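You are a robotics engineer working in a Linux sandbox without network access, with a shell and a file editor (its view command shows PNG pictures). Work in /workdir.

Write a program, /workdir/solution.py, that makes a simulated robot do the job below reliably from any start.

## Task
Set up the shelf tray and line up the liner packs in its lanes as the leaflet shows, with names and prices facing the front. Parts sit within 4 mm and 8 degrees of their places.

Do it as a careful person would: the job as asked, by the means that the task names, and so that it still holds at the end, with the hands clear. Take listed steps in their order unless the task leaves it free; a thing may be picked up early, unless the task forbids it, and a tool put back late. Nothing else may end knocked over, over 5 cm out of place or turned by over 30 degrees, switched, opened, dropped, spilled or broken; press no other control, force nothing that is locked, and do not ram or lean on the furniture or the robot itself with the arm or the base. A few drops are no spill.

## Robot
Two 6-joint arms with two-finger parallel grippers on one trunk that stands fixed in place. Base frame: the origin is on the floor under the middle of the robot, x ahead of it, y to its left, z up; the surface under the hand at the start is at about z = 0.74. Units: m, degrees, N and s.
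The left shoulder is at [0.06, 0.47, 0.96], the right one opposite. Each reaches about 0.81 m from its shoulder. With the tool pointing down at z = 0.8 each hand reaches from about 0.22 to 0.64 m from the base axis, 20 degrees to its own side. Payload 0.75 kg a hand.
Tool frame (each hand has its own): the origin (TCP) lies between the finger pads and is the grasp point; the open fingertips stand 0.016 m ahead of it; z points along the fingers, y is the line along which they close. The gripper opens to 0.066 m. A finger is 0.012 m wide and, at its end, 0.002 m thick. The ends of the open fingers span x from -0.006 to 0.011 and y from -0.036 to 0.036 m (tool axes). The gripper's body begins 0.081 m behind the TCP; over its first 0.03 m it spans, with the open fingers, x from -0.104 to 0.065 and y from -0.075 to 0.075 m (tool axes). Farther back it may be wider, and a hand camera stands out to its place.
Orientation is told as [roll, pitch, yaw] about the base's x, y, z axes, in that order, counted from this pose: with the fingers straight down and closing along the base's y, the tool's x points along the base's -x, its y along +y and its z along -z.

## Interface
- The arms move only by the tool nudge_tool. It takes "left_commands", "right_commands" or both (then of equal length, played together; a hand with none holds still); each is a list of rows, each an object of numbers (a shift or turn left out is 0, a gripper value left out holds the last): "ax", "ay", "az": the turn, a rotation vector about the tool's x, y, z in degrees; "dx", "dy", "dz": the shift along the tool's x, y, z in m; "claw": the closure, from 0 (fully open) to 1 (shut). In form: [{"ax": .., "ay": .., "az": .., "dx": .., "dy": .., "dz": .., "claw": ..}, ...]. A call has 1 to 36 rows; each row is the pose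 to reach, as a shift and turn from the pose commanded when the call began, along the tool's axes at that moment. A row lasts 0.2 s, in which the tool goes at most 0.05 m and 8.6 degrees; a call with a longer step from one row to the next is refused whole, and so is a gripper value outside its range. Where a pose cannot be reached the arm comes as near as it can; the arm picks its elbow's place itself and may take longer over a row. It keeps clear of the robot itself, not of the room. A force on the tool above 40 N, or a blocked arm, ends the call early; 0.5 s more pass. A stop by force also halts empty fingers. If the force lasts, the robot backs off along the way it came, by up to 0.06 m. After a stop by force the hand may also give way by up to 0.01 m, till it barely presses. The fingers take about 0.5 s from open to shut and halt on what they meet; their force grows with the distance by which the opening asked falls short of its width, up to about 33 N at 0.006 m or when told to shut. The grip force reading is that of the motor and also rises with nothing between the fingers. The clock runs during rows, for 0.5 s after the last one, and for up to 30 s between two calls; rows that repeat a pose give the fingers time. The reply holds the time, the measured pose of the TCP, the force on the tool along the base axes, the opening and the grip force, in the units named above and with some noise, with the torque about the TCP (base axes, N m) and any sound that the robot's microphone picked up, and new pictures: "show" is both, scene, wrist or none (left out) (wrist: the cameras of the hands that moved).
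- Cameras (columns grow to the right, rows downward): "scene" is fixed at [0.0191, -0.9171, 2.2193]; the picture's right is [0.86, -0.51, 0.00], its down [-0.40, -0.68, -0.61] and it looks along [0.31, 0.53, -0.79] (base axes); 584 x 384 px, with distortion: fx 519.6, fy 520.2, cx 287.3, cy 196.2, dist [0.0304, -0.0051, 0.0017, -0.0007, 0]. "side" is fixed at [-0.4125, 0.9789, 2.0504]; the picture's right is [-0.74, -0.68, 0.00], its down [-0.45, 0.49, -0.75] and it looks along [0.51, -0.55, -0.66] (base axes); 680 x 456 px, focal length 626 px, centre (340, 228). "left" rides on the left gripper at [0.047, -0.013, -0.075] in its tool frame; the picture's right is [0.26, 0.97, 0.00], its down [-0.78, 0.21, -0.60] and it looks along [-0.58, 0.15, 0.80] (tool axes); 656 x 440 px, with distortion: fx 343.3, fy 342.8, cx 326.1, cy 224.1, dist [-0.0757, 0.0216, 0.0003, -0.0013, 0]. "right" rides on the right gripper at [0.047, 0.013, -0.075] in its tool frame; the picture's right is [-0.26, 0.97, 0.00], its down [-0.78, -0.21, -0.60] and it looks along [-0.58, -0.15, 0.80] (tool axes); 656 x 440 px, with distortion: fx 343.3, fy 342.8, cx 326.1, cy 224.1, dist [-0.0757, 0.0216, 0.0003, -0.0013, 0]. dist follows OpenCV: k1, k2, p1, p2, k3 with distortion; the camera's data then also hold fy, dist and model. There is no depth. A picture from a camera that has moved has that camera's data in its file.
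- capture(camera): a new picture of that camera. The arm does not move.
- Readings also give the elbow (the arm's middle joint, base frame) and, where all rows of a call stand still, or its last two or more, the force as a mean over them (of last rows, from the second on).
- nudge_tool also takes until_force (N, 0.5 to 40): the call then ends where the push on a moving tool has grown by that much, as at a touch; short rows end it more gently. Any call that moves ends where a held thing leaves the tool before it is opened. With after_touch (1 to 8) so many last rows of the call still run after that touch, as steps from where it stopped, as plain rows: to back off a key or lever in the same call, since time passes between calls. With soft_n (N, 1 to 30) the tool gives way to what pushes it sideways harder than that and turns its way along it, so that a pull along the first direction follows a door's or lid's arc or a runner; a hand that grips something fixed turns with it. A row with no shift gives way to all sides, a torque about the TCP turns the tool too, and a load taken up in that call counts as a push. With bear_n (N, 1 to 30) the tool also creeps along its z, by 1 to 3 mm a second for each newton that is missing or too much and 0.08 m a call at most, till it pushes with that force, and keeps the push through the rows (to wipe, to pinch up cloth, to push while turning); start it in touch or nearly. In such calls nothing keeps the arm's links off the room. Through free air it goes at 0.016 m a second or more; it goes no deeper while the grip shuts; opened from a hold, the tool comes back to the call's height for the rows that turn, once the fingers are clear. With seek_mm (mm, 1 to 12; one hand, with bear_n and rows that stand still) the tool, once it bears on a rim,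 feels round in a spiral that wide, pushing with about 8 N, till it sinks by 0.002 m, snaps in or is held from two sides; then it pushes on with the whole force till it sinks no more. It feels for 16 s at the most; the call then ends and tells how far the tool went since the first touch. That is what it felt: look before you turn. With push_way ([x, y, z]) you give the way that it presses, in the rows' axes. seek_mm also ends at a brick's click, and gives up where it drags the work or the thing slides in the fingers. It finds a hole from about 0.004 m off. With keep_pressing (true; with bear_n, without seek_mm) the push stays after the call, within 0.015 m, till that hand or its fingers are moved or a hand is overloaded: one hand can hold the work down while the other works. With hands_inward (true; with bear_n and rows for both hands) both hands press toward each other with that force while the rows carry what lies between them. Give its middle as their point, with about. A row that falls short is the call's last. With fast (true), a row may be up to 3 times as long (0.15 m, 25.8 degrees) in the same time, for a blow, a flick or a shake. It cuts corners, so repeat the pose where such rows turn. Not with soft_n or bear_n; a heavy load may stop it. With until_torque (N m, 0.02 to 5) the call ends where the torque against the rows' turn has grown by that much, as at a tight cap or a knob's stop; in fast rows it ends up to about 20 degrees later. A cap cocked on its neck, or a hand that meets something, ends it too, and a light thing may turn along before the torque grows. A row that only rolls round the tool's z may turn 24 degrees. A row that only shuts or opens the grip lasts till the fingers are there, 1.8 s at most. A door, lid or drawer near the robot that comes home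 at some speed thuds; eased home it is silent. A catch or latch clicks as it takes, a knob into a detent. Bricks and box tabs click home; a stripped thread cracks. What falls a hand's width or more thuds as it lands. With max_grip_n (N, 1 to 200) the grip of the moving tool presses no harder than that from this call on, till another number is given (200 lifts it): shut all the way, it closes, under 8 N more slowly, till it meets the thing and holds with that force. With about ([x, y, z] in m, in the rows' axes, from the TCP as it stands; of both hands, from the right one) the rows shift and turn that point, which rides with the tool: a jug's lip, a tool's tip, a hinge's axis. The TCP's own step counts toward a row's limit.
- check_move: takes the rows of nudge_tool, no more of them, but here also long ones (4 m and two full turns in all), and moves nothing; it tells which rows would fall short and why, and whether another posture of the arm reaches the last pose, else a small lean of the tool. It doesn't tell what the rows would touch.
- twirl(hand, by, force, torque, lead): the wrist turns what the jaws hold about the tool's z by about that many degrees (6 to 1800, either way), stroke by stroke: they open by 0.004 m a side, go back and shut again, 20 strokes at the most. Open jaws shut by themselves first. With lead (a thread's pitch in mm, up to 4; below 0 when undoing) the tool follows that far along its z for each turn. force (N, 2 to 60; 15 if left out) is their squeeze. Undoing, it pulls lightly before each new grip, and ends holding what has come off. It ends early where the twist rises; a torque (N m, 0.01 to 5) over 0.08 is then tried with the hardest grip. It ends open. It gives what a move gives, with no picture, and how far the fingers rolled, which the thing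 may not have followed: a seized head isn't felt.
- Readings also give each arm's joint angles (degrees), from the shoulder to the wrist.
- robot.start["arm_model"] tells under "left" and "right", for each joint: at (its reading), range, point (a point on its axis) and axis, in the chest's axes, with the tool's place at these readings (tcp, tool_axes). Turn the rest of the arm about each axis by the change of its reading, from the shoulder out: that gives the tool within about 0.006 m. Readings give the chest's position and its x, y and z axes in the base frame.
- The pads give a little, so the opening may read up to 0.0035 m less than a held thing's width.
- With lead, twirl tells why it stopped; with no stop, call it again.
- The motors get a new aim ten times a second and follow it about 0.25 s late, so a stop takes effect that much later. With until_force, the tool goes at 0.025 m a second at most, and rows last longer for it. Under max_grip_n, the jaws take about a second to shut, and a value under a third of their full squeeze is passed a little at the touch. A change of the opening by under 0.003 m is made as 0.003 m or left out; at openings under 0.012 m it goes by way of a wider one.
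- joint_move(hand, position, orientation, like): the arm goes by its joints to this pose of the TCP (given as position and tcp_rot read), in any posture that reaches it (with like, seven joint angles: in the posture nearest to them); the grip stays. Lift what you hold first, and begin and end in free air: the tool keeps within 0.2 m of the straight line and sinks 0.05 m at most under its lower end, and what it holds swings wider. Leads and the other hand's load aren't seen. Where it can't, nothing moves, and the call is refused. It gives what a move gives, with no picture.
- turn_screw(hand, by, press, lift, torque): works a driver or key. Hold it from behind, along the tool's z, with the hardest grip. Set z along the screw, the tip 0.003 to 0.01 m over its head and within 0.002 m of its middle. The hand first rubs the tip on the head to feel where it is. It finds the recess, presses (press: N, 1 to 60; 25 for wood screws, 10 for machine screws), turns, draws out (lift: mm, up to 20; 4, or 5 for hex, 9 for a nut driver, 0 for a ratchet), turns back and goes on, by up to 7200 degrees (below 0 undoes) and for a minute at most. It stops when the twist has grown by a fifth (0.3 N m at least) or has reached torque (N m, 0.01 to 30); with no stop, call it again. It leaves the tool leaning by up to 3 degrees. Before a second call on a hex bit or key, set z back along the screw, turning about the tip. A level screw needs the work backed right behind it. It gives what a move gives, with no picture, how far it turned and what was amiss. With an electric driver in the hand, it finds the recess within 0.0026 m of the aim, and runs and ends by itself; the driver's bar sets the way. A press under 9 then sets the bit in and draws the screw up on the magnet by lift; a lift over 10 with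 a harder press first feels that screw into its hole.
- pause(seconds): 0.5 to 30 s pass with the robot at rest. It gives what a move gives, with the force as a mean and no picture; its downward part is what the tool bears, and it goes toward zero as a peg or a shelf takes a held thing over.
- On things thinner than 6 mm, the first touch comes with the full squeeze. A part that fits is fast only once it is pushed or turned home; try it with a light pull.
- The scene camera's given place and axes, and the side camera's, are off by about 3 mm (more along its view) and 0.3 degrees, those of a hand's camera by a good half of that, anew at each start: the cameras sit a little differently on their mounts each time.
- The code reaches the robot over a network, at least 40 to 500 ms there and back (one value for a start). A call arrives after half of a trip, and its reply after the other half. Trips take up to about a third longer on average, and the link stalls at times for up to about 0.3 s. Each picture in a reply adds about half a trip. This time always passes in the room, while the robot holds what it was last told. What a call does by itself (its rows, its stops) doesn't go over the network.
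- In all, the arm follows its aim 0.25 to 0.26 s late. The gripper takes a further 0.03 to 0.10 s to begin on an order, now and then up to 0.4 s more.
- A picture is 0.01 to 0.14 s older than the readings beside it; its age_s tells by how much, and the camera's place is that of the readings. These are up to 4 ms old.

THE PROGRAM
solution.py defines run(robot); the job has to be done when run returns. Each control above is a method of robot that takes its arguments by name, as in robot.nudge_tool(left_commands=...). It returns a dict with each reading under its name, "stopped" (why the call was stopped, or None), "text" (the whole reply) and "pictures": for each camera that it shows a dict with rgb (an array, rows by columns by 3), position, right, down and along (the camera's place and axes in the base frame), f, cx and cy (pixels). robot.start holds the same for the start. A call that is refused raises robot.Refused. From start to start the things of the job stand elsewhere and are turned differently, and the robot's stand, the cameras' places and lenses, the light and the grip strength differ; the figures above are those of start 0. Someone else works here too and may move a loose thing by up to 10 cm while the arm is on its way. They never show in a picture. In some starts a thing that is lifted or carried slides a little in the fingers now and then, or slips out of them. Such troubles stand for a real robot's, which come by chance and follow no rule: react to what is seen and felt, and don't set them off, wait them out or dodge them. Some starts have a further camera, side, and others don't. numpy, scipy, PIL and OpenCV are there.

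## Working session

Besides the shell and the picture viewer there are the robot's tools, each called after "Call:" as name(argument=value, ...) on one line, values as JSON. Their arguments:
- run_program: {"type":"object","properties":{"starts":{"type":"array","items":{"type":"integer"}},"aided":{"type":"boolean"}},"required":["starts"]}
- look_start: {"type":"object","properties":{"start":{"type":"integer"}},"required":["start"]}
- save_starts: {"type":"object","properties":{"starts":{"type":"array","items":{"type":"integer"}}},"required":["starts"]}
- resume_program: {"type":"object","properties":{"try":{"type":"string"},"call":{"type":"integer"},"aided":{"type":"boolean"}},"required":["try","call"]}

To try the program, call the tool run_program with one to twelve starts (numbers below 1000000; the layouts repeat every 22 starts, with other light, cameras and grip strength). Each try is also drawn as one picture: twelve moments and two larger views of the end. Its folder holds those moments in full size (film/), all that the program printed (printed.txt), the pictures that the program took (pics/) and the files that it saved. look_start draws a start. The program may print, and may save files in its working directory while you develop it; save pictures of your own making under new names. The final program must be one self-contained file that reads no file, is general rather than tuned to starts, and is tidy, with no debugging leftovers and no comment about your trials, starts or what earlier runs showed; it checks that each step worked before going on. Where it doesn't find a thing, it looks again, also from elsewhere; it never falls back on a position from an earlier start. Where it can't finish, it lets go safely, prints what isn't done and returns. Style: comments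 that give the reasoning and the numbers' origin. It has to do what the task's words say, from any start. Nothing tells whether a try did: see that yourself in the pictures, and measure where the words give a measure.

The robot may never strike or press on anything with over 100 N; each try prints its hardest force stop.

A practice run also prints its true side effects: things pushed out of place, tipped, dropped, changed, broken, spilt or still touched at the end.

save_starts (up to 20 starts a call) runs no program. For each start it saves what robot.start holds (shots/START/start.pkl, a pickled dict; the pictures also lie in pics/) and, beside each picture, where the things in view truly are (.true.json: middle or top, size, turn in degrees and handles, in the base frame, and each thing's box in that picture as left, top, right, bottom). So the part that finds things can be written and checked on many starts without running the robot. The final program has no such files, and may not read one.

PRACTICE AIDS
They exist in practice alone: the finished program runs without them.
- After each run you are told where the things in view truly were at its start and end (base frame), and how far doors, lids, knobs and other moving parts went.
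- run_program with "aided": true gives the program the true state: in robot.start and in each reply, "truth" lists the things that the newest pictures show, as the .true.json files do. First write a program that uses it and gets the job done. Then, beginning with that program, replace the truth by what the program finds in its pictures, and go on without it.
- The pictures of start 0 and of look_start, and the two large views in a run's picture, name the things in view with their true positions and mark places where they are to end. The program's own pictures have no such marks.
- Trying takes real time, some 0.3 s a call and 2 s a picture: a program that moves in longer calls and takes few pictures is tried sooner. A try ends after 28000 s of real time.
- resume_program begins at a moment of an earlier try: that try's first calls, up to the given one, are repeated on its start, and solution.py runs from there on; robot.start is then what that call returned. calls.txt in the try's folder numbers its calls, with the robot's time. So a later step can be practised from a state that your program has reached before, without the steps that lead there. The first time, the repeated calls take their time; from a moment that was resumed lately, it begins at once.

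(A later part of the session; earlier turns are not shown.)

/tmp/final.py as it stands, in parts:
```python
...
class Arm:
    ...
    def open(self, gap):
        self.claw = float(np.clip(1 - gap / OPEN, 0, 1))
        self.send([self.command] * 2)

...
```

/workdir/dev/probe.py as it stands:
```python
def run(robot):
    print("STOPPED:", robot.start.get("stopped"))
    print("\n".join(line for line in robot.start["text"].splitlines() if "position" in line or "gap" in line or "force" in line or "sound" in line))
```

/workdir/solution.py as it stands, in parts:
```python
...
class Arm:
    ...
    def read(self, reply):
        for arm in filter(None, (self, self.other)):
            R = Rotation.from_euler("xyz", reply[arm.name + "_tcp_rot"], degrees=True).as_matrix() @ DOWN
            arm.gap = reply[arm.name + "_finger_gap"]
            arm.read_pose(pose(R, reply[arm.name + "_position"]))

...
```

```bash
cd /workdir && sed -n 1345,1356p solution.py && sed -n 1428,1524p solution.py && cat mk.sh && cat dev/harness.py && cat dev/t154.py | head -60 && cat runs/070_start197/pics/717_left.json | head -40; ls runs/070_start197/pics | grep png | awk -F_ '$1>=735 && $1<=800' | tr '\n' ' '
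```

```text
    def forget(self, part):
        self.lost_at, self.searched = np.r_[part.world()[:2, 3], MAT_TOP + 35 * MM], False
        self.parts.remove(part)
        for place in self.places:
            if place.part is part:
                place.part = None
        for arm in self.arms:
            if arm.held is part:
                arm.held = None

    # ------------------------------------------------------------ looking

                return
        raise Stuck(f"the {arm.name} camera doesn't make out the tray")

    def see_tray(self, view, arm):
        """Measures the tray. The farther off it is sought, the better the fit has to be, as its rails repeat."""
        expected, scene = self.tray.T, self.scene(arm)
        align_tray(view, self.tray, self.mat, scene[2:])
        for mm, degrees, least in ((1, 0.3, 0.62), (5, 1.5, 0.68), (40, 5, 0.76)):
            if Fit(view, [self.tray], scene, self.tray, spread((mm, mm, 0.4), (0.1, 0.1, degrees)), least).good:
                return True
        self.tray.T = expected
        return False

    def base_under(self, T):
        return self.tray if np.abs(apply(inv(self.tray.T), T[:3, 3])[:2] / (0.146, 0.102)).max() < 1 else self.mat

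    def measure(self, view, arm, part):
        """Moves a part to where a picture shows it. Returns whether it is there."""
        scene, in_tray = self.scene(arm), self.base_under(part.world()) is self.tray
        if part.is_pack and part is arm.held:       # its print tells where its top is, but hardly how it is tilted
            return not part.rest() and fit_print(view, part, scene, spread((2, 0.05, 2), 0.02)) > 0
        if part is arm.other.held:
            return self.measure_held(view, scene, part)
        part.level(support(scene, part.middle())[0])
        if part.is_pack and part.rest():
            return match_pack(view, part, scene, 10 * MM, 0.3)
        if part.is_pack:
            return fit_print(view, part, scene, ON_MAT) > 0
        if in_tray:
            return any(Fit(view, [part], scene, part, prior).good for prior in (ON_FLOOR, ON_RAIL))
        # Both faces of a ticket have the same outline, so the close look before the grip has to show the price.
        ticket = part.kind.endswith("ticket")
        return Fit(view, [part], scene, part, IN_STAND).good and (not ticket or shows_price(view, part))

    def measure_held(self, view, scene, plate):
        """A held plate can slide along the fingers and swing about the line between them."""
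        for k in range(4):
            start = plate.T
            x, y, z = apply(inv(pose(start[:3, :3], TIP - 4 * MM * Z)), start[:3, 3])
            lever = np.eye(6)
            lever[:3, 3:] = [[0, z, -y], [-z, 0, x], [y, -x, 0]]
            for slide, swing in ((2, 2), (6, 10)):
                plate.T = start
                fit = Fit(view, [plate], scene, plate, lever @ spread((slide, 1.2, slide), (1.2, swing, 0.5)) @ lever.T)
                # In an oblique view a long slide looks much like a shift across the fingers, which can't be.
                if fit.good and abs(fit.moved[1]) < 2.5 * MM:
                    break
            if not fit.good or np.linalg.norm(fit.moved[:3]) < 2 * MM:      # else the prior may have held it back
                break
        return k > 0 or fit.good

    def views_of(self, arm, part, keep_off=()):
        """Pictures of a part from up to three viewpoints that suit it; with the tray, if it is in or over that."""
        heights = (1,) if part.is_pack else (0.3, 1)
        marks = box((-0.5, -0.4, -0.2, 0, 0.2, 0.4, 0.5), (-0.4, 0.4), heights) * part.size / MM
        points, distance, eyes = apply(part.world(), marks), 0.18 + part.length / 3, []
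        in_tray = self.base_under(part.world()) is self.tray
        if in_tray:
            points, distance = np.r_[points, self.tray_points()], max(distance + 0.03, 0.26)

        def dislike(sights):
            # Packs from above. Until the fence is in the way, the tray's front shows truest from behind, where the
            # lit bevels of its rails don't pass for its floor.
            if part.is_pack:
                behind = in_tray and not self.places[-3].part
                return (25 if part.rest() else 4) * (1 + sights[:, 2]) + 2 * behind * np.maximum(sights[:, 0], 0)
            # Plates obliquely, so that both face and line show: tickets from their printed side, and dividers in
            # the tray from the arm's own, so that the two cameras see opposite faces.
            across = sights @ part.world()[:3, 1]
            if part.kind == "divider" and in_tray:
                across = -arm.side * sights[:, 1]
            elif not part.kind.endswith("ticket"):
                across = np.abs(across)
            return 16 * (across - 0.45) ** 2 + 4 * (sights[:, 2] + 0.75) ** 2

        for _ in range(3):
            view = self.look(arm, points, distance, dislike, avoid=eyes, keep_off=keep_off)
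            eyes.append(view.eye())
            yield view

    def sight(self, arm, part, views=(), place=None):
        """Measures a part in these views or in new ones. Returns whether it is in any of them.

        A part in the tray is measured against the tray in the same picture, so that the arm's errors drop out.
        As one picture can err, it counts as off a given place only if all views say so.
        """
        expected, found = part.T, None
        for view in itertools.chain(views, self.views_of(arm, part)):
            sure = part.parent is not self.tray or self.see_tray(view, arm)
            if (sure or found is None) and self.measure(view, arm, part):
                found = part.T
                if sure and (place is None or place.filled()):
                    break
            part.T = expected
        part.T = expected if found is None else found
        return found is not None

#!/bin/bash
# mk.sh 'python text defining run'
cd /workdir; cat src/[a-z]_*.py dev/harness.py > solution.py; echo "$1" >> solution.py; python3 -c "import ast;ast.parse(open('solution.py').read())"


# ================================================================ dev harness
import pickle, time, os, glob, traceback
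np.set_printoptions(precision=1, suppress=True, linewidth=200)
def mmdeg(x): return np.r_[np.asarray(x)[:3]/MM,np.asarray(x)[3:]/DEG]
class EndOfLog(BaseException): pass
class Logged:
    """Wraps the robot: replays the first calls from a log, records the rest."""
    def __init__(s, robot, replay=None, n=0):
        s.robot=robot; s.log=[]; s.old=[]; s.Refused=robot.Refused if robot else type('Refused',(Exception,),{})
        if replay:
            d=pickle.load(open(f'/workdir/runs/{replay}/log.pkl','rb')); s.start=s.thaw(d[0][2]); s.old=d[1:n+1]; s.log=[d[0]]
        else:
            s.start=robot.start; s.log=[('start',{},s.freeze(robot.start))]
        s.last=s.start
    def freeze(s,r):
        return dict(r,text=r.get('text','')[-700:] if r.get('stopped') or 'sound' in r.get('text','') else '',pictures={k:dict(p,rgb=cv2.imencode('.png',np.asarray(p['rgb']))[1]) for k,p in r.get('pictures',{}).items()})
    def thaw(s,r): return dict(r,pictures={k:dict(p,rgb=cv2.imdecode(p['rgb'],1)) for k,p in r['pictures'].items()})
    def __getattr__(s,name):
        def call(**kw):
            k=len(s.log)-1
            if k<len(s.old):
                n0,kw0,r=s.old[k]
                if n0!=name or set(kw0)!=set(kw) or any(len(kw0[a])!=len(kw[a]) for a in kw if a.endswith('commands')): print('REPLAY DIVERGES at',k+1,n0,name); raise EndOfLog
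                s.log.append(s.old[k]); r=s.thaw(r); s.last=dict(s.last,**r); return r
            if s.robot is None: raise EndOfLog
            r=getattr(s.robot,name)(**kw); r=dazzle(r); s.log.append((name,kw,s.freeze(r))); s.last=dict(s.last,**r)
            if r.get('stopped'): say('!! stopped:',r['stopped'][:110])
            for line in r['text'].split('\n'):
                if 'sound' in line or 'short' in line or 'reach' in line: say('!!',line[:150])
            return r
        return call
def dazzle(r):
    for cam,target in DEV.get('dazzle',{}).items():
        if cam in r.get('pictures',{}):
            im=np.asarray(r['pictures'][cam]['rgb'],float); r['pictures'][cam]['rgb']=np.clip(im*target,0,255).astype('uint8')
    return r
DEV=dict(robot=None,quiet=0,draw=None)
def main(r): real_run(r)
real_run=globals().get('run')
def ncall(): return len(DEV['robot'].log)-1
def say(*a):
    if ncall()>=DEV['quiet']:
        if DEV.get('file'):
            with open('say.txt','a') as f: print(f'[{ncall()}]',*a,file=f)
        if not DEV.get('file') or str(a[0]).startswith(('FORGET','FREE HANDS after S','!!')): print(f'[{ncall()}]',*a,flush=True)
def brief(a):
    if isinstance(a,Arm): return a.name[0].upper()
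    if isinstance(a,(Part,Place)): return a.kind+str(np.r_[a.world()[:3,3]/MM,yaw_of(a.world())].round().astype(int).tolist()).replace(' ','')
    return None
def spy(cls,name,after=None,before=None):
    f=getattr(cls,name)
    def g(self,*a,**k):
        if before: before(self,*a,**k)
        r=f(self,*a,**k)
        if after: after(r,self,*a,**k)
        return r
    setattr(cls,name,g)
def truth_of(part):
    c=apply(part.world(),part.height/2*Z); T=[t for t in DEV['robot'].last.get('truth',[]) if part.kind.split()[-1] in t['name']]
    if not T: return ''
    t=min(T,key=lambda t:np.linalg.norm(t['centre']-c)); return f"true-est {(t['centre']-c)/MM} yaw {t['yaw']} tilt {t['tilt']}"
def fit_done(r,self,view,things,scene,frame,prior,least=.6):
    what=things[0].kind if isinstance(things[0],Part) else 'tray' if len(things)==1 else 'fingers'
    say(f'    fit {what} {"ok" if self.good else "BAD"} {self.share:.2f} n={self.count} moved',mmdeg(self.moved),'sd',mmdeg(np.sqrt(np.diag(self.covariance)))) if DEV.get('fits') or (not self.good and DEV.get('bad')) else None
    if DEV['draw'] and ncall()>=DEV['quiet']: DEV['draw'](view,self,what)
spy(Fit,'__init__',fit_done)
spy(Job,'locate_tray',lambda r,s: say('tray at',s.tray.T[:2,3]/MM,yaw_of(s.tray.T)))
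spy(Job,'calibrate',lambda r,s,a: say('calibrated',a.name,a.errors[:6],a.errors[6:9]/MM,'mount',mmdeg(difference(camera_mount(a.side),a.mount))))
spy(Job,'survey',lambda r,s,*a,**k: say('survey ->',len(s.parts),'missing',s.missing()))
spy(Job,'drag_tray',lambda r,s,goal,*a,**k: say('tray off goal by',mmdeg(difference(goal,s.tray.T))))
spy(Job,'measure',lambda r,s,v,arm,p: say('   measure',arm.name[0],r,brief(p),'held' if p.parent in[a.tool for a in s.arms] else '',truth_of(p)) if DEV.get('more') or not r else None)
def grip_text(G): return f'tip {apply(G,TIP)/MM} tilt {np.degrees(np.arctan2(G[0,2],-G[2,2])):.0f} lean {np.degrees(np.arcsin(G[2,1])):.0f} cam {G[2,0]:.1f}'
spy(Job,'grasp',before=lambda s,arm,p,G: say('grasp',brief(arm),brief(p),grip_text(G)),after=lambda r,s,arm,p,G: say('  picked',r,'gap',round(arm.gap/MM,1)) if DEV.get('more') or not r else None)
spy(Job,'put',before=lambda s,arm,p,g: say(' put at',(inv(s.tray.T)@g)[:3,3]/MM,grip_text(inv(p.T))))
spy(Job,'release',lambda r,s,arm,p,T: say('  released',brief(p),truth_of(p) if p in s.parts else 'LOST'))
def fill_done(r,s,pl):
    if ncall()>DEV.get('fill0',0): say('DONE',pl.kind,mmdeg(pl.offset(pl.part)),truth_rel(pl),'t',DEV['robot'].last['time'])
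spy(Job,'fill',fill_done,lambda s,pl: DEV.update(fill0=ncall()))
spy(Arm,'line',lambda r,s,T,*a,**k: say('      line',s.name[0],'z %.0f'%((apply(T,TIP)[2]-MAT_TOP)/MM),'miss',s.miss(T,TIP)/MM,rotvec(s.tool.T[:3,:3]@T[:3,:3].T)/DEG,'F',DEV['robot'].last[s.name+'_force']) if DEV.get('lines') else None)
def dev_run(robot,main,replay=None,n=0,**opts):
    DEV.update(opts); DEV['robot']=r=Logged(robot,replay,n); DEV['quiet']=opts.get('quiet',n); t0=time.process_time()
    try: main(r)
    except EndOfLog: print('end of log')
    except Exception: traceback.print_exc(file=__import__('sys').stdout)
    finally:
        print('calls',ncall(),'time',r.last['time'],'cpu',round(time.process_time()-t0))
        if robot: pickle.dump(r.log,open('log.pkl','wb')); pickle.dump(DEV.get('meas',[]),open('meas.pkl','wb'))
def save_cal(job): pickle.dump([(a.errors,a.doubt,a.mount) for a in job.arms]+[job.home],open('cal.pkl','wb'))
def save_fit(view,fit,what):
    im=(255*(np.clip(view.rgb[...,::-1],0,255)/255.)**0.7).astype('uint8').copy(); o=fit.outline
    T=fit.frame.T; fit.frame.T=fit.start@step(fit.moved)
    if len(o.thing):
        m=o.misfit() if hasattr(o,'edge') and len(o.edge)==len(o.thing) else None
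        for i,p in enumerate(view.project(o.points())):
            c=(0,255,255) if m is None else ((0,255,0) if abs(m[i])<1.2 and o.clarity[i]>0.3 else (0,0,255))
            cv2.circle(im,tuple(np.round(p*16).astype(int)),14,c,-1,cv2.LINE_AA,4)
    fit.frame.T=T; cv2.putText(im,f'{what} {fit.share:.2f} {fit.count}',(5,40),0,.7,(0,255,255),2)
    DEV['nfit']=DEV.get('nfit',0)+1; os.makedirs('fits',exist_ok=True); cv2.imwrite(f'fits/{ncall():04d}_{DEV["nfit"]:03d}_{what.replace(" ","")}.jpg',im)
ARM_STATE='errors doubt mount bias drag claw command command_known q gap'.split()
def checkpoint(job):
    if any(a.held for a in job.arms): return
    d=dict(arms=[{k:getattr(a,k) for k in ARM_STATE} for a in job.arms],tray=job.tray.T,mat=job.mat.world(),home=job.home,
           parts=[(p.kind,p.world(),p.parent is job.tray,p.shape is SHAPES[p.kind,True]) for p in job.parts],
           places=[job.parts.index(p.part) if p.part else None for p in job.places])
    os.makedirs('states',exist_ok=True); pickle.dump(d,open(f'states/{ncall()}.pkl','wb'))
def restore(r,run,n):
    """The job as it stood after call n of a try."""
    job=Job(r); d=pickle.load(open(f'/workdir/runs/{run}/states/{n}.pkl','rb'))
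    r.log=pickle.load(open(f'/workdir/runs/{run}/log.pkl','rb'))[:n+1]
    for a,s in zip(job.arms,d['arms']): a.__dict__.update(s); a.tool.T=a.pose_at(a.q)
    job.tray.T,job.home=d['tray'],d['home']; job.mat.put(d['mat']); job.searched=True
    for kind,T,inside,standing in d['parts']:
        p=Part(kind,T,standing); p.put(T,job.tray if inside else None); job.parts.append(p)
    for p,k in zip(job.places,d['places']): p.part=None if k is None else job.parts[k]
    return job
spy(Job,'prepare',lambda r,s: save_cal(s))
def inspected(r,s,places):
    for pl in places:
        if pl.part: say('INSPECT',pl.kind,pl.filled(),mmdeg(pl.offset(pl.part)),truth_rel(pl))
spy(Job,'inspect',inspected)
spy(Job,'free_hands',before=lambda s: say('FREE HANDS after '+repr(__import__('sys').exc_info()[1])))
spy(Job,'forget',before=lambda s,p: say('FORGET',brief(p),'held' if p in[a.held for a in s.arms] else ''))
def truth_rel(pl):
    # the true offset of the nearest thing of that kind from the place, in the tray's frame, from the newest pictures
    seen={};tray=None
    for n,kw,r in DEV['robot'].log[::-1]:
        if not r.get('pictures') or not r.get('truth'): continue
        tray=tray or next((t for t in r['truth'] if 'tray' in t['name']),None)
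        if not tray: continue
        T=flat(*tray['centre'][:2],MAT_TOP,tray['yaw']+90)@pl.T; c=apply(T,KINDS[pl.kind][2]*MM/2*Z)
        for t in r['truth']:
            if pl.kind.split()[-1] in t['name'] and np.linalg.norm(t['centre']-c)<.02: return f"TRUE {(T[:3,:3].T@(t['centre']-c))/MM} yaw {t['yaw']} tilt {t['tilt']}"
    return ''
for _n in ('fill','pull_tray','push_tray','prepare','inspect'): spy(Job,_n,lambda r,s,*a: checkpoint(s))
def snapshot(job):
    tag=lambda p: 'tray' if p.parent is job.tray else None if p.parent is None else [a.tool for a in job.arms].index(p.parent)
    return dict(arms=[{k:getattr(a,k) for k in ('errors','mount','q','gap')} for a in job.arms],tray=job.tray.T,mat=job.mat.world(),home=job.home,
                parts=[(p.kind,p.T,tag(p),p.shape is SHAPES[p.kind,True]) for p in job.parts],places=[job.parts.index(p.part) if p.part in job.parts else None for p in job.places])
def m0(s,v,arm,p=None): DEV.setdefault('meas',[]).append(dict(call=ncall(),arm=s.arms.index(arm),part=s.parts.index(p) if p in s.parts else None,before=snapshot(s),by=__import__('sys')._getframe(2).f_code.co_name))
def m1(r,s,v,arm,p=None): DEV['meas'][-1].update(ok=bool(r),tray=s.tray.T,T=p.world() if p else None)
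spy(Job,'measure',m1,m0); spy(Job,'see_tray',m1,m0)

spy(Job,'push',before=lambda s,pl,arm,G: say('push',arm.name,mmdeg(pl.offset(pl.part)),grip_text(G)))
for _n in ('slide','coax'): spy(Job,_n,before=lambda s,p,g,arm,G,_n=_n: say(_n,arm.name,grip_text(G),[mmdeg(pl.offset(p)) for pl in s.places if pl.part is p]))
def go_on(run,n):
    def main(r):
        job=restore(r,run,n)
        try:
            if not any(p.part for p in job.places): job.insist(job.pull_tray)
            if not job.places[12].part: job.complete(job.places[:-3]); job.insist(job.push_tray)
            job.complete(job.places)
        except Stuck as e: print('STUCK',e)
        job.free_hands()
        for a in job.arms: job.park(a)
        print([p.kind for p in job.places if not p.filled()])
    return main

def go_plates(run,n):
    def main(r):
        job=restore(r,run,n)
        if not any(p.part for p in job.places): job.insist(job.pull_tray)
        for pl in job.places[:3]: job.insist(job.fill,pl)
    return main
def graft(run,n,lost):
    """Goes on in another try of the same start with the calibration and places of this one."""
    def main(r):
        job=restore(r,run,n)
        for a in job.arms: a.read(r.robot.start); a.command,a.command_known,a.claw=a.q,False,0.01
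        job.forget(min(job.parts,key=lambda p:np.linalg.norm(p.world()[:2,3]-lost)))
        try:
            for pl in job.places[:8]: job.insist(job.fill,pl)
        except Stuck as e: print('STUCK',e)
        job.free_hands()
    return main
spy(Job,'coax',before=lambda s,p,g,arm,G: say('  coax',brief(p),p.rest(),'by',(g-p.world())[:2,3]/MM,truth_of(p)),after=lambda r,s,p,g,arm,G: say('  coaxed',brief(p),p in s.parts,truth_of(p)))
exec(open('/workdir/dev/t153.py').read().split("def one(a)")[0])
out=pickle.load(open('/tmp/mfits.pkl','rb')); truth={(o[0],o[1]):o[3][2:] for o in out}
def one(a):
    i,(f,o)=a; rng=np.random.default_rng(i); rows=[]
    for cam,m in o.items():
        s=1 if cam=='left' else -1; t=truth[f,cam]
        err=rng.normal(size=3); err*=rng.uniform(3,5)/np.linalg.norm(err)*np.array([1,1,2])    # 3 to 5 sigma
        start=shift(*(t[:3]-err)*MM)
        rs=[fit(m,s,spread(k*np.array([1.4,1.4,3]),.12),start) for k in (1,2)]
        rows.append([[r[0],np.abs(r[2:5]-t[:3]).max()] for r in rs])
    return rows
from multiprocessing import Pool
with Pool(2) as p: R=np.array(sum(p.map(one,list(enumerate(res))),[]))
for k in (0,1):
    ok=R[:,k,1]<.7; print(k,'right',ok.mean(),'min share of right',R[ok,k,0].min(),'shares of wrong',np.sort(R[~ok,k,0])[::-1][:12])
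print('either',((R[:,0,1]<.7)|(R[:,1,1]<.7)).mean())
{"position": [0.4523, 0.0985, 1.0333], "right": [-0.8791, 0.4753, 0.0362], "down": [0.4765, 0.8778, 0.0489], "along": [-0.0085, 0.0603, -0.9982], "f": 343.3, "cx": 326.1, "cy": 224.1, "fy": 342.8, "dist": [-0.0757, 0.0216, 0.0003, -0.0013, 0], "model": "radial", "age_s": 0.026}735_left.png 737_left.png 739_left.png 744_right.png 751_right.png 753_right.png 756_right.png 758_right.png 760_right.png 764_right.png 768_right.png 780_right.png 782_right.png 784_right.png 786_left.png 788_right.png 791_right.png 794_right.png 796_right.png 798_left.png 800_left.png 
```

```bash
cd /workdir; for x in 189:357 205:315 207:279 200:734 204:7; do s=${x%:*}; n=${x#*:}; echo "== $s"; awk -v n=$n '$1>=n-9 && $1<=n+5 {printf "%s:%s:%s  ", $1,$2,substr($4,1,5)}' runs/070_start$s/calls.txt; echo; done
```

```text
== 189
348:847.5:nudge  349:848.5:nudge  350:850.7:nudge  351:850.8:captu  352:853.3:nudge  353:855.1:nudge  354:857.6:nudge  355:860.5:nudge  356:861.9:nudge  357:862.7:joint  358:866.5:nudge  359:866.6:captu  360:870.9:nudge  361:871.2:captu  362:876.6:nudge  
== 205
306:748.1:nudge  307:749.1:nudge  308:751.3:nudge  309:751.4:captu  310:753.7:nudge  311:755.9:nudge  312:758.1:nudge  313:760.8:nudge  314:763.1:nudge  315:763.9:joint  316:767.5:nudge  317:767.6:captu  318:771.1:nudge  319:771.2:captu  320:775.2:nudge  
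== 207
270:695.0:nudge  271:696.0:nudge  272:698.3:nudge  273:698.4:captu  274:700.8:nudge  275:703.2:nudge  276:705.4:nudge  277:708.1:nudge  278:709.3:nudge  279:710.1:joint  280:715.4:nudge  281:715.5:captu  282:721.8:nudge  283:721.9:captu  284:725.6:nudge  
== 200
725:1705.2:nudge  726:1705.3:captu  727:1706.7:nudge  728:1707.8:nudge  729:1709.5:nudge  730:1712.2:nudge  731:1712.3:captu  732:1716.4:nudge  733:1717.5:nudge  734:1718.3:joint  735:1726.2:nudge  736:1727.9:nudge  737:1735.1:nudge  738:1735.2:captu  739:1737.8:nudge  
== 204
1:2.2:joint  2:4.4:joint  3:4.5:captu  4:5.8:captu  5:9.3:joint  6:9.5:captu  7:11.8:joint  8:17.5:nudge  9:17.7:captu  10:24.1:nudge  11:24.3:captu  12:30.5:nudge  
```

```bash
cd /workdir && cp dev/probe.py solution.py
```

```text
(no output)
```

Call:
resume_program(try="070_start207", call=278)

```text
start 207: the program ran to its end; ended at 709 s after 0 calls; force stops 0; side effects: none; picture: runs/073_start207/film.png
truly, at the start (base frame, m): lane divider middle [0.588, -0.11, 0.769], turned -90.0 degrees; lane divider middle [0.588, -0.16, 0.769], turned -90.0 degrees; lane divider middle [0.588, -0.21, 0.769], turned -90.0 degrees; tall back plate middle [0.588, -0.264, 0.783], turned 0.0 degrees; low front fence middle [0.588, -0.32, 0.767], turned 0.0 degrees; plain liner pack middle [0.658, 0.425, 0.778], turned -86.0 degrees; plain liner pack middle [0.633, 0.197, 0.778], turned -174.0 degrees; plain liner pack middle [0.553, 0.32, 0.778], turned -90.0 degrees; plain liner pack middle [0.448, 0.32, 0.778], turned -93.0 degrees; price ticket middle [0.418, -0.26, 0.766], turned -90.0 degrees; rose liner pack middle [0.647, 0.301, 0.778], turned -177.0 degrees; rose liner pack middle [0.553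, 0.425, 0.778], turned -92.0 degrees; rose liner pack middle [0.553, 0.215, 0.778], turned -91.0 degrees; rose liner pack middle [0.448, 0.215, 0.778], turned -96.0 degrees; price ticket middle [0.418, -0.15, 0.766], turned -90.0 degrees; security tag middle [0.248, -0.64, 0.75], turned -110.0 degrees
truly, at the end (base frame, m): lane divider middle [0.438, 0.052, 0.775], turned -90.0 degrees; lane divider middle [0.438, -0.038, 0.775], turned -90.0 degrees; lane divider middle [0.437, 0.141, 0.775], turned -90.0 degrees; tall back plate middle [0.566, 0.051, 0.789], turned 90.0 degrees; low front fence middle [0.588, -0.32, 0.767], turned 0.0 degrees; plain liner pack middle [0.658, 0.425, 0.778], turned -86.0 degrees; plain liner pack middle [0.633, 0.197, 0.778], turned -174.0 degrees; plain liner pack middle [0.553, 0.32, 0.778], turned -90.0 degrees; plain liner pack middle [0.366, 0.367, 0.77], turned -91.0 degrees; price ticket middle [0.418, -0.26, 0.766], turned -90.0 degrees; rose liner pack middle [0.647, 0.301, 0.778], turned -177.0 degrees; rose liner pack middle [0.553, 0.425, 0.778], turned -92.0 degrees; rose liner pack middle [0.553, 0.215, 0.778], turned -91.0 degrees; rose liner pack middle [0.448, 0.215, 0.778], turned -96.0 degrees; price ticket middle [0.418, -0.15, 0.766], turned -90.0 degrees; shelf tray middle [0.429, 0.051, 0.757], turned -90.0 degrees
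STOPPED: None
left_position: [0.4499, 0.3293, 0.8872]
left_force: [-5.6, 1.0, -1.4]
left_mean force: [-5.16, 0.62, -1.61]
left_finger_gap: 0.0654
left_grasp_force: 0.0
right_position: [0.3007, -0.5002, 1.0315]
right_force: [0.5, 0.6, -0.9]
right_mean force: [0.26, -0.03, -0.64]
right_finger_gap: 0.066
right_grasp_force: 0.0
chest position: [-0.0, -0.0001, 0.9601]
```

Call:
resume_program(try="070_start205", call=314)

```text
start 205: the program ran to its end; ended at 763 s after 0 calls; force stops 0; side effects: none; picture: runs/074_start205/film.png
truly, at the start (base frame, m): lane divider middle [0.588, -0.11, 0.769], turned -90.0 degrees; lane divider middle [0.588, -0.16, 0.769], turned -90.0 degrees; lane divider middle [0.588, -0.21, 0.769], turned -90.0 degrees; tall back plate middle [0.588, -0.263, 0.783], turned 0.0 degrees; low front fence middle [0.588, -0.32, 0.767], turned 0.0 degrees; plain liner pack middle [0.658, 0.425, 0.778], turned -86.0 degrees; plain liner pack middle [0.645, 0.198, 0.778], turned 9.0 degrees; plain liner pack middle [0.553, 0.32, 0.778], turned -90.0 degrees; plain liner pack middle [0.448, 0.32, 0.778], turned -93.0 degrees; price ticket middle [0.418, -0.26, 0.766], turned -90.0 degrees; rose liner pack middle [0.658, 0.32, 0.778], turned -96.0 degrees; rose liner pack middle [0.55, 0.444, 0.778], turned 5.0 degrees; rose liner pack middle [0.553, 0.215, 0.778], turned -91.0 degrees; rose liner pack middle [0.448, 0.215, 0.778], turned -96.0 degrees; price ticket middle [0.418, -0.15, 0.766], turned -90.0 degrees; shelf tray middle [0.55, 0.05, 0.757], turned -90.0 degrees
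truly, at the end (base frame, m): lane divider middle [0.436, 0.05, 0.775], turned -90.0 degrees; lane divider middle [0.435, 0.138, 0.775], turned 90.0 degrees; lane divider middle [0.435, -0.038, 0.775], turned -90.0 degrees; tall back plate middle [0.565, 0.05, 0.789], turned 90.0 degrees; low front fence middle [0.588, -0.32, 0.767], turned 0.0 degrees; plain liner pack middle [0.658, 0.425, 0.778], turned -86.0 degrees; plain liner pack middle [0.645, 0.198, 0.778], turned 9.0 degrees; plain liner pack middle [0.532, 0.289, 0.778], turned -120.0 degrees; plain liner pack middle [0.523, 0.093, 0.784], turned -90.0 degrees; price ticket middle [0.418, -0.26, 0.766], turned -90.0 degrees; rose liner pack middle [0.658, 0.32, 0.778], turned -96.0 degrees; rose liner pack middle [0.55, 0.444, 0.778], turned 5.0 degrees; rose liner pack middle [0.552, 0.208, 0.778], turned -82.0 degrees; rose liner pack middle [0.448, 0.215, 0.778], turned -96.0 degrees; price ticket middle [0.418, -0.15, 0.766], turned -90.0 degrees; grey kit board middle [0.553, 0.05, 0.75], turned -90.0 degrees
STOPPED: None
left_position: [0.5507, 0.3194, 0.8846]
left_force: [4.9, -1.7, 1.7]
left_mean force: [4.64, -1.53, 1.05]
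left_finger_gap: 0.066
left_grasp_force: 0.1
right_position: [0.3011, -0.5001, 1.0321]
right_force: [-1.2, 0.7, 0.1]
right_mean force: [-0.79, 0.09, 0.11]
right_finger_gap: 0.066
right_grasp_force: 0.1
chest position: [0.0, 0.0002, 0.96]
```

Call:
resume_program(try="070_start189", call=356)

```text
start 189: the program ran to its end; ended at 862 s after 0 calls; force stops 0; side effects: none; picture: runs/075_start189/film.png
truly, at the start (base frame, m): lane divider middle [0.588, -0.11, 0.769], turned -90.0 degrees; lane divider middle [0.588, -0.16, 0.769], turned -90.0 degrees; lane divider middle [0.588, -0.21, 0.769], turned -90.0 degrees; tall back plate middle [0.588, -0.264, 0.783], turned 0.0 degrees; low front fence middle [0.588, -0.32, 0.767], turned 0.0 degrees; plain liner pack middle [0.658, 0.425, 0.778], turned -86.0 degrees; plain liner pack middle [0.643, 0.215, 0.778], turned 58.0 degrees; plain liner pack middle [0.553, 0.32, 0.778], turned -90.0 degrees; plain liner pack middle [0.448, 0.32, 0.778], turned -93.0 degrees; price ticket middle [0.418, -0.26, 0.766], turned -90.0 degrees; rose liner pack middle [0.658, 0.32, 0.778], turned -96.0 degrees; rose liner pack middle [0.549, 0.443, 0.778], turned 172.0 degrees; rose liner pack middle [0.553, 0.215, 0.778], turned -91.0 degrees; rose liner pack middle [0.448, 0.215, 0.778], turned -96.0 degrees; price ticket middle [0.418, -0.15, 0.766], turned -90.0 degrees; security tag middle [0.248, -0.64, 0.75], turned -110.0 degrees
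truly, at the end (base frame, m): lane divider middle [0.433, 0.052, 0.775], turned -90.0 degrees; lane divider middle [0.434, 0.139, 0.775], turned -90.0 degrees; lane divider middle [0.434, -0.038, 0.775], turned -90.0 degrees; tall back plate middle [0.564, 0.052, 0.789], turned 90.0 degrees; low front fence middle [0.588, -0.32, 0.767], turned 0.0 degrees; plain liner pack middle [0.672, 0.428, 0.778], turned -87.0 degrees; plain liner pack middle [0.643, 0.215, 0.778], turned 58.0 degrees; plain liner pack middle [0.463, 0.097, 0.784], turned -89.0 degrees; plain liner pack middle [0.522, 0.095, 0.784], turned -89.0 degrees; price ticket middle [0.418, -0.26, 0.766], turned -90.0 degrees; rose liner pack middle [0.658, 0.32, 0.778], turned -96.0 degrees; rose liner pack middle [0.549, 0.443, 0.778], turned 172.0 degrees; rose liner pack middle [0.553, 0.215, 0.778], turned -91.0 degrees; rose liner pack middle [0.448, 0.215, 0.778], turned -96.0 degrees; price ticket middle [0.418, -0.15, 0.766], turned -90.0 degrees; security tag middle [0.248, -0.64, 0.75], turned -110.0 degrees
STOPPED: None
left_position: [0.6568, 0.4221, 0.8735]
left_force: [8.3, 0.4, 0.6]
left_mean force: [1.58, 0.17, 0.0]
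left_finger_gap: 0.0659
left_grasp_force: 0.1
right_position: [0.2993, -0.5002, 1.0319]
right_force: [0.6, 0.4, 0.0]
right_mean force: [0.04, 0.07, 0.08]
right_finger_gap: 0.0659
right_grasp_force: 0.0
chest position: [-0.0002, 0.0001, 0.9601]
```

Call:
resume_program(try="070_start200", call=733)

```text
start 200: the program ran to its end; ended at 1718 s after 0 calls; force stops 1, the hardest at 40 N; side effects: none; picture: runs/076_start200/film.png
truly, at the start (base frame, m): lane divider middle [0.588, -0.16, 0.769], turned -90.0 degrees; lane divider middle [0.588, -0.21, 0.769], turned -90.0 degrees; lane divider middle [0.588, -0.26, 0.769], turned -90.0 degrees; tall back plate middle [0.588, -0.313, 0.783], turned 0.0 degrees; low front fence middle [0.588, -0.37, 0.767], turned 0.0 degrees; plain liner pack middle [0.658, 0.375, 0.778], turned -86.0 degrees; plain liner pack middle [0.666, 0.16, 0.778], turned -168.0 degrees; plain liner pack middle [0.557, 0.26, 0.778], turned 127.0 degrees; plain liner pack middle [0.461, 0.273, 0.778], turned -119.0 degrees; price ticket middle [0.418, -0.31, 0.766], turned -90.0 degrees; rose liner pack middle [0.658, 0.27, 0.778], turned -96.0 degrees; rose liner pack middle [0.57, 0.392, 0.778], turned 134.0 degrees; rose liner pack middle [0.553, 0.165, 0.778], turned -91.0 degrees; rose liner pack middle [0.448, 0.165, 0.778], turned -96.0 degrees; price ticket middle [0.418, -0.2, 0.766], turned -90.0 degrees; shelf tray middle [0.55, 0.0, 0.757], turned -90.0 degrees
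truly, at the end (base frame, m): lane divider middle [0.551, 0.09, 0.775], turned -90.0 degrees; lane divider middle [0.551, 0.001, 0.775], turned -90.0 degrees; lane divider middle [0.551, -0.087, 0.775], turned -90.0 degrees; tall back plate middle [0.681, 0.001, 0.789], turned 90.0 degrees; low front fence middle [0.588, -0.37, 0.767], turned 0.0 degrees; plain liner pack middle [0.521, 0.045, 0.784], turned -90.0 degrees; plain liner pack middle [0.464, 0.045, 0.784], turned -89.0 degrees; plain liner pack middle [0.58, 0.045, 0.784], turned -89.0 degrees; plain liner pack middle [0.639, 0.043, 0.784], turned -89.0 degrees; price ticket middle [0.418, -0.31, 0.766], turned -90.0 degrees; rose liner pack middle [0.464, -0.044, 0.784], turned -90.0 degrees; rose liner pack middle [0.581, -0.044, 0.784], turned -90.0 degrees; rose liner pack middle [0.521, -0.043, 0.784], turned -90.0 degrees; rose liner pack middle [0.641, -0.043, 0.784], turned -90.0 degrees; price ticket middle [0.418, -0.2, 0.766], turned -90.0 degrees; shelf tray middle [0.545, 0.0, 0.757], turned -90.0 degrees
STOPPED: None
left_position: [0.391, -0.0101, 0.8959]
left_force: [-1.3, 0.1, -3.3]
left_mean force: [-0.17, 0.74, -1.68]
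left_finger_gap: 0.0657
left_grasp_force: 0.1
right_position: [0.3017, -0.5007, 1.0296]
right_force: [2.8, -0.8, 1.5]
right_mean force: [2.47, -1.27, 1.26]
right_finger_gap: 0.066
right_grasp_force: 0.1
chest position: [0.0, -0.0, 0.9599]
```

```bash
cd /workdir && cp old/solution_070.py solution.py && md5sum solution.py runs/070_start207/solution.py && python3 -c "import ast;ast.parse(open('solution.py').read());print('parses')" && grep -nE "open\(|pickle|truth|\.json" solution.py
```

```text
23a8963f8f2f180ae11918f59ec41786  solution.py
23a8963f8f2f180ae11918f59ec41786  runs/070_start207/solution.py
parses
```

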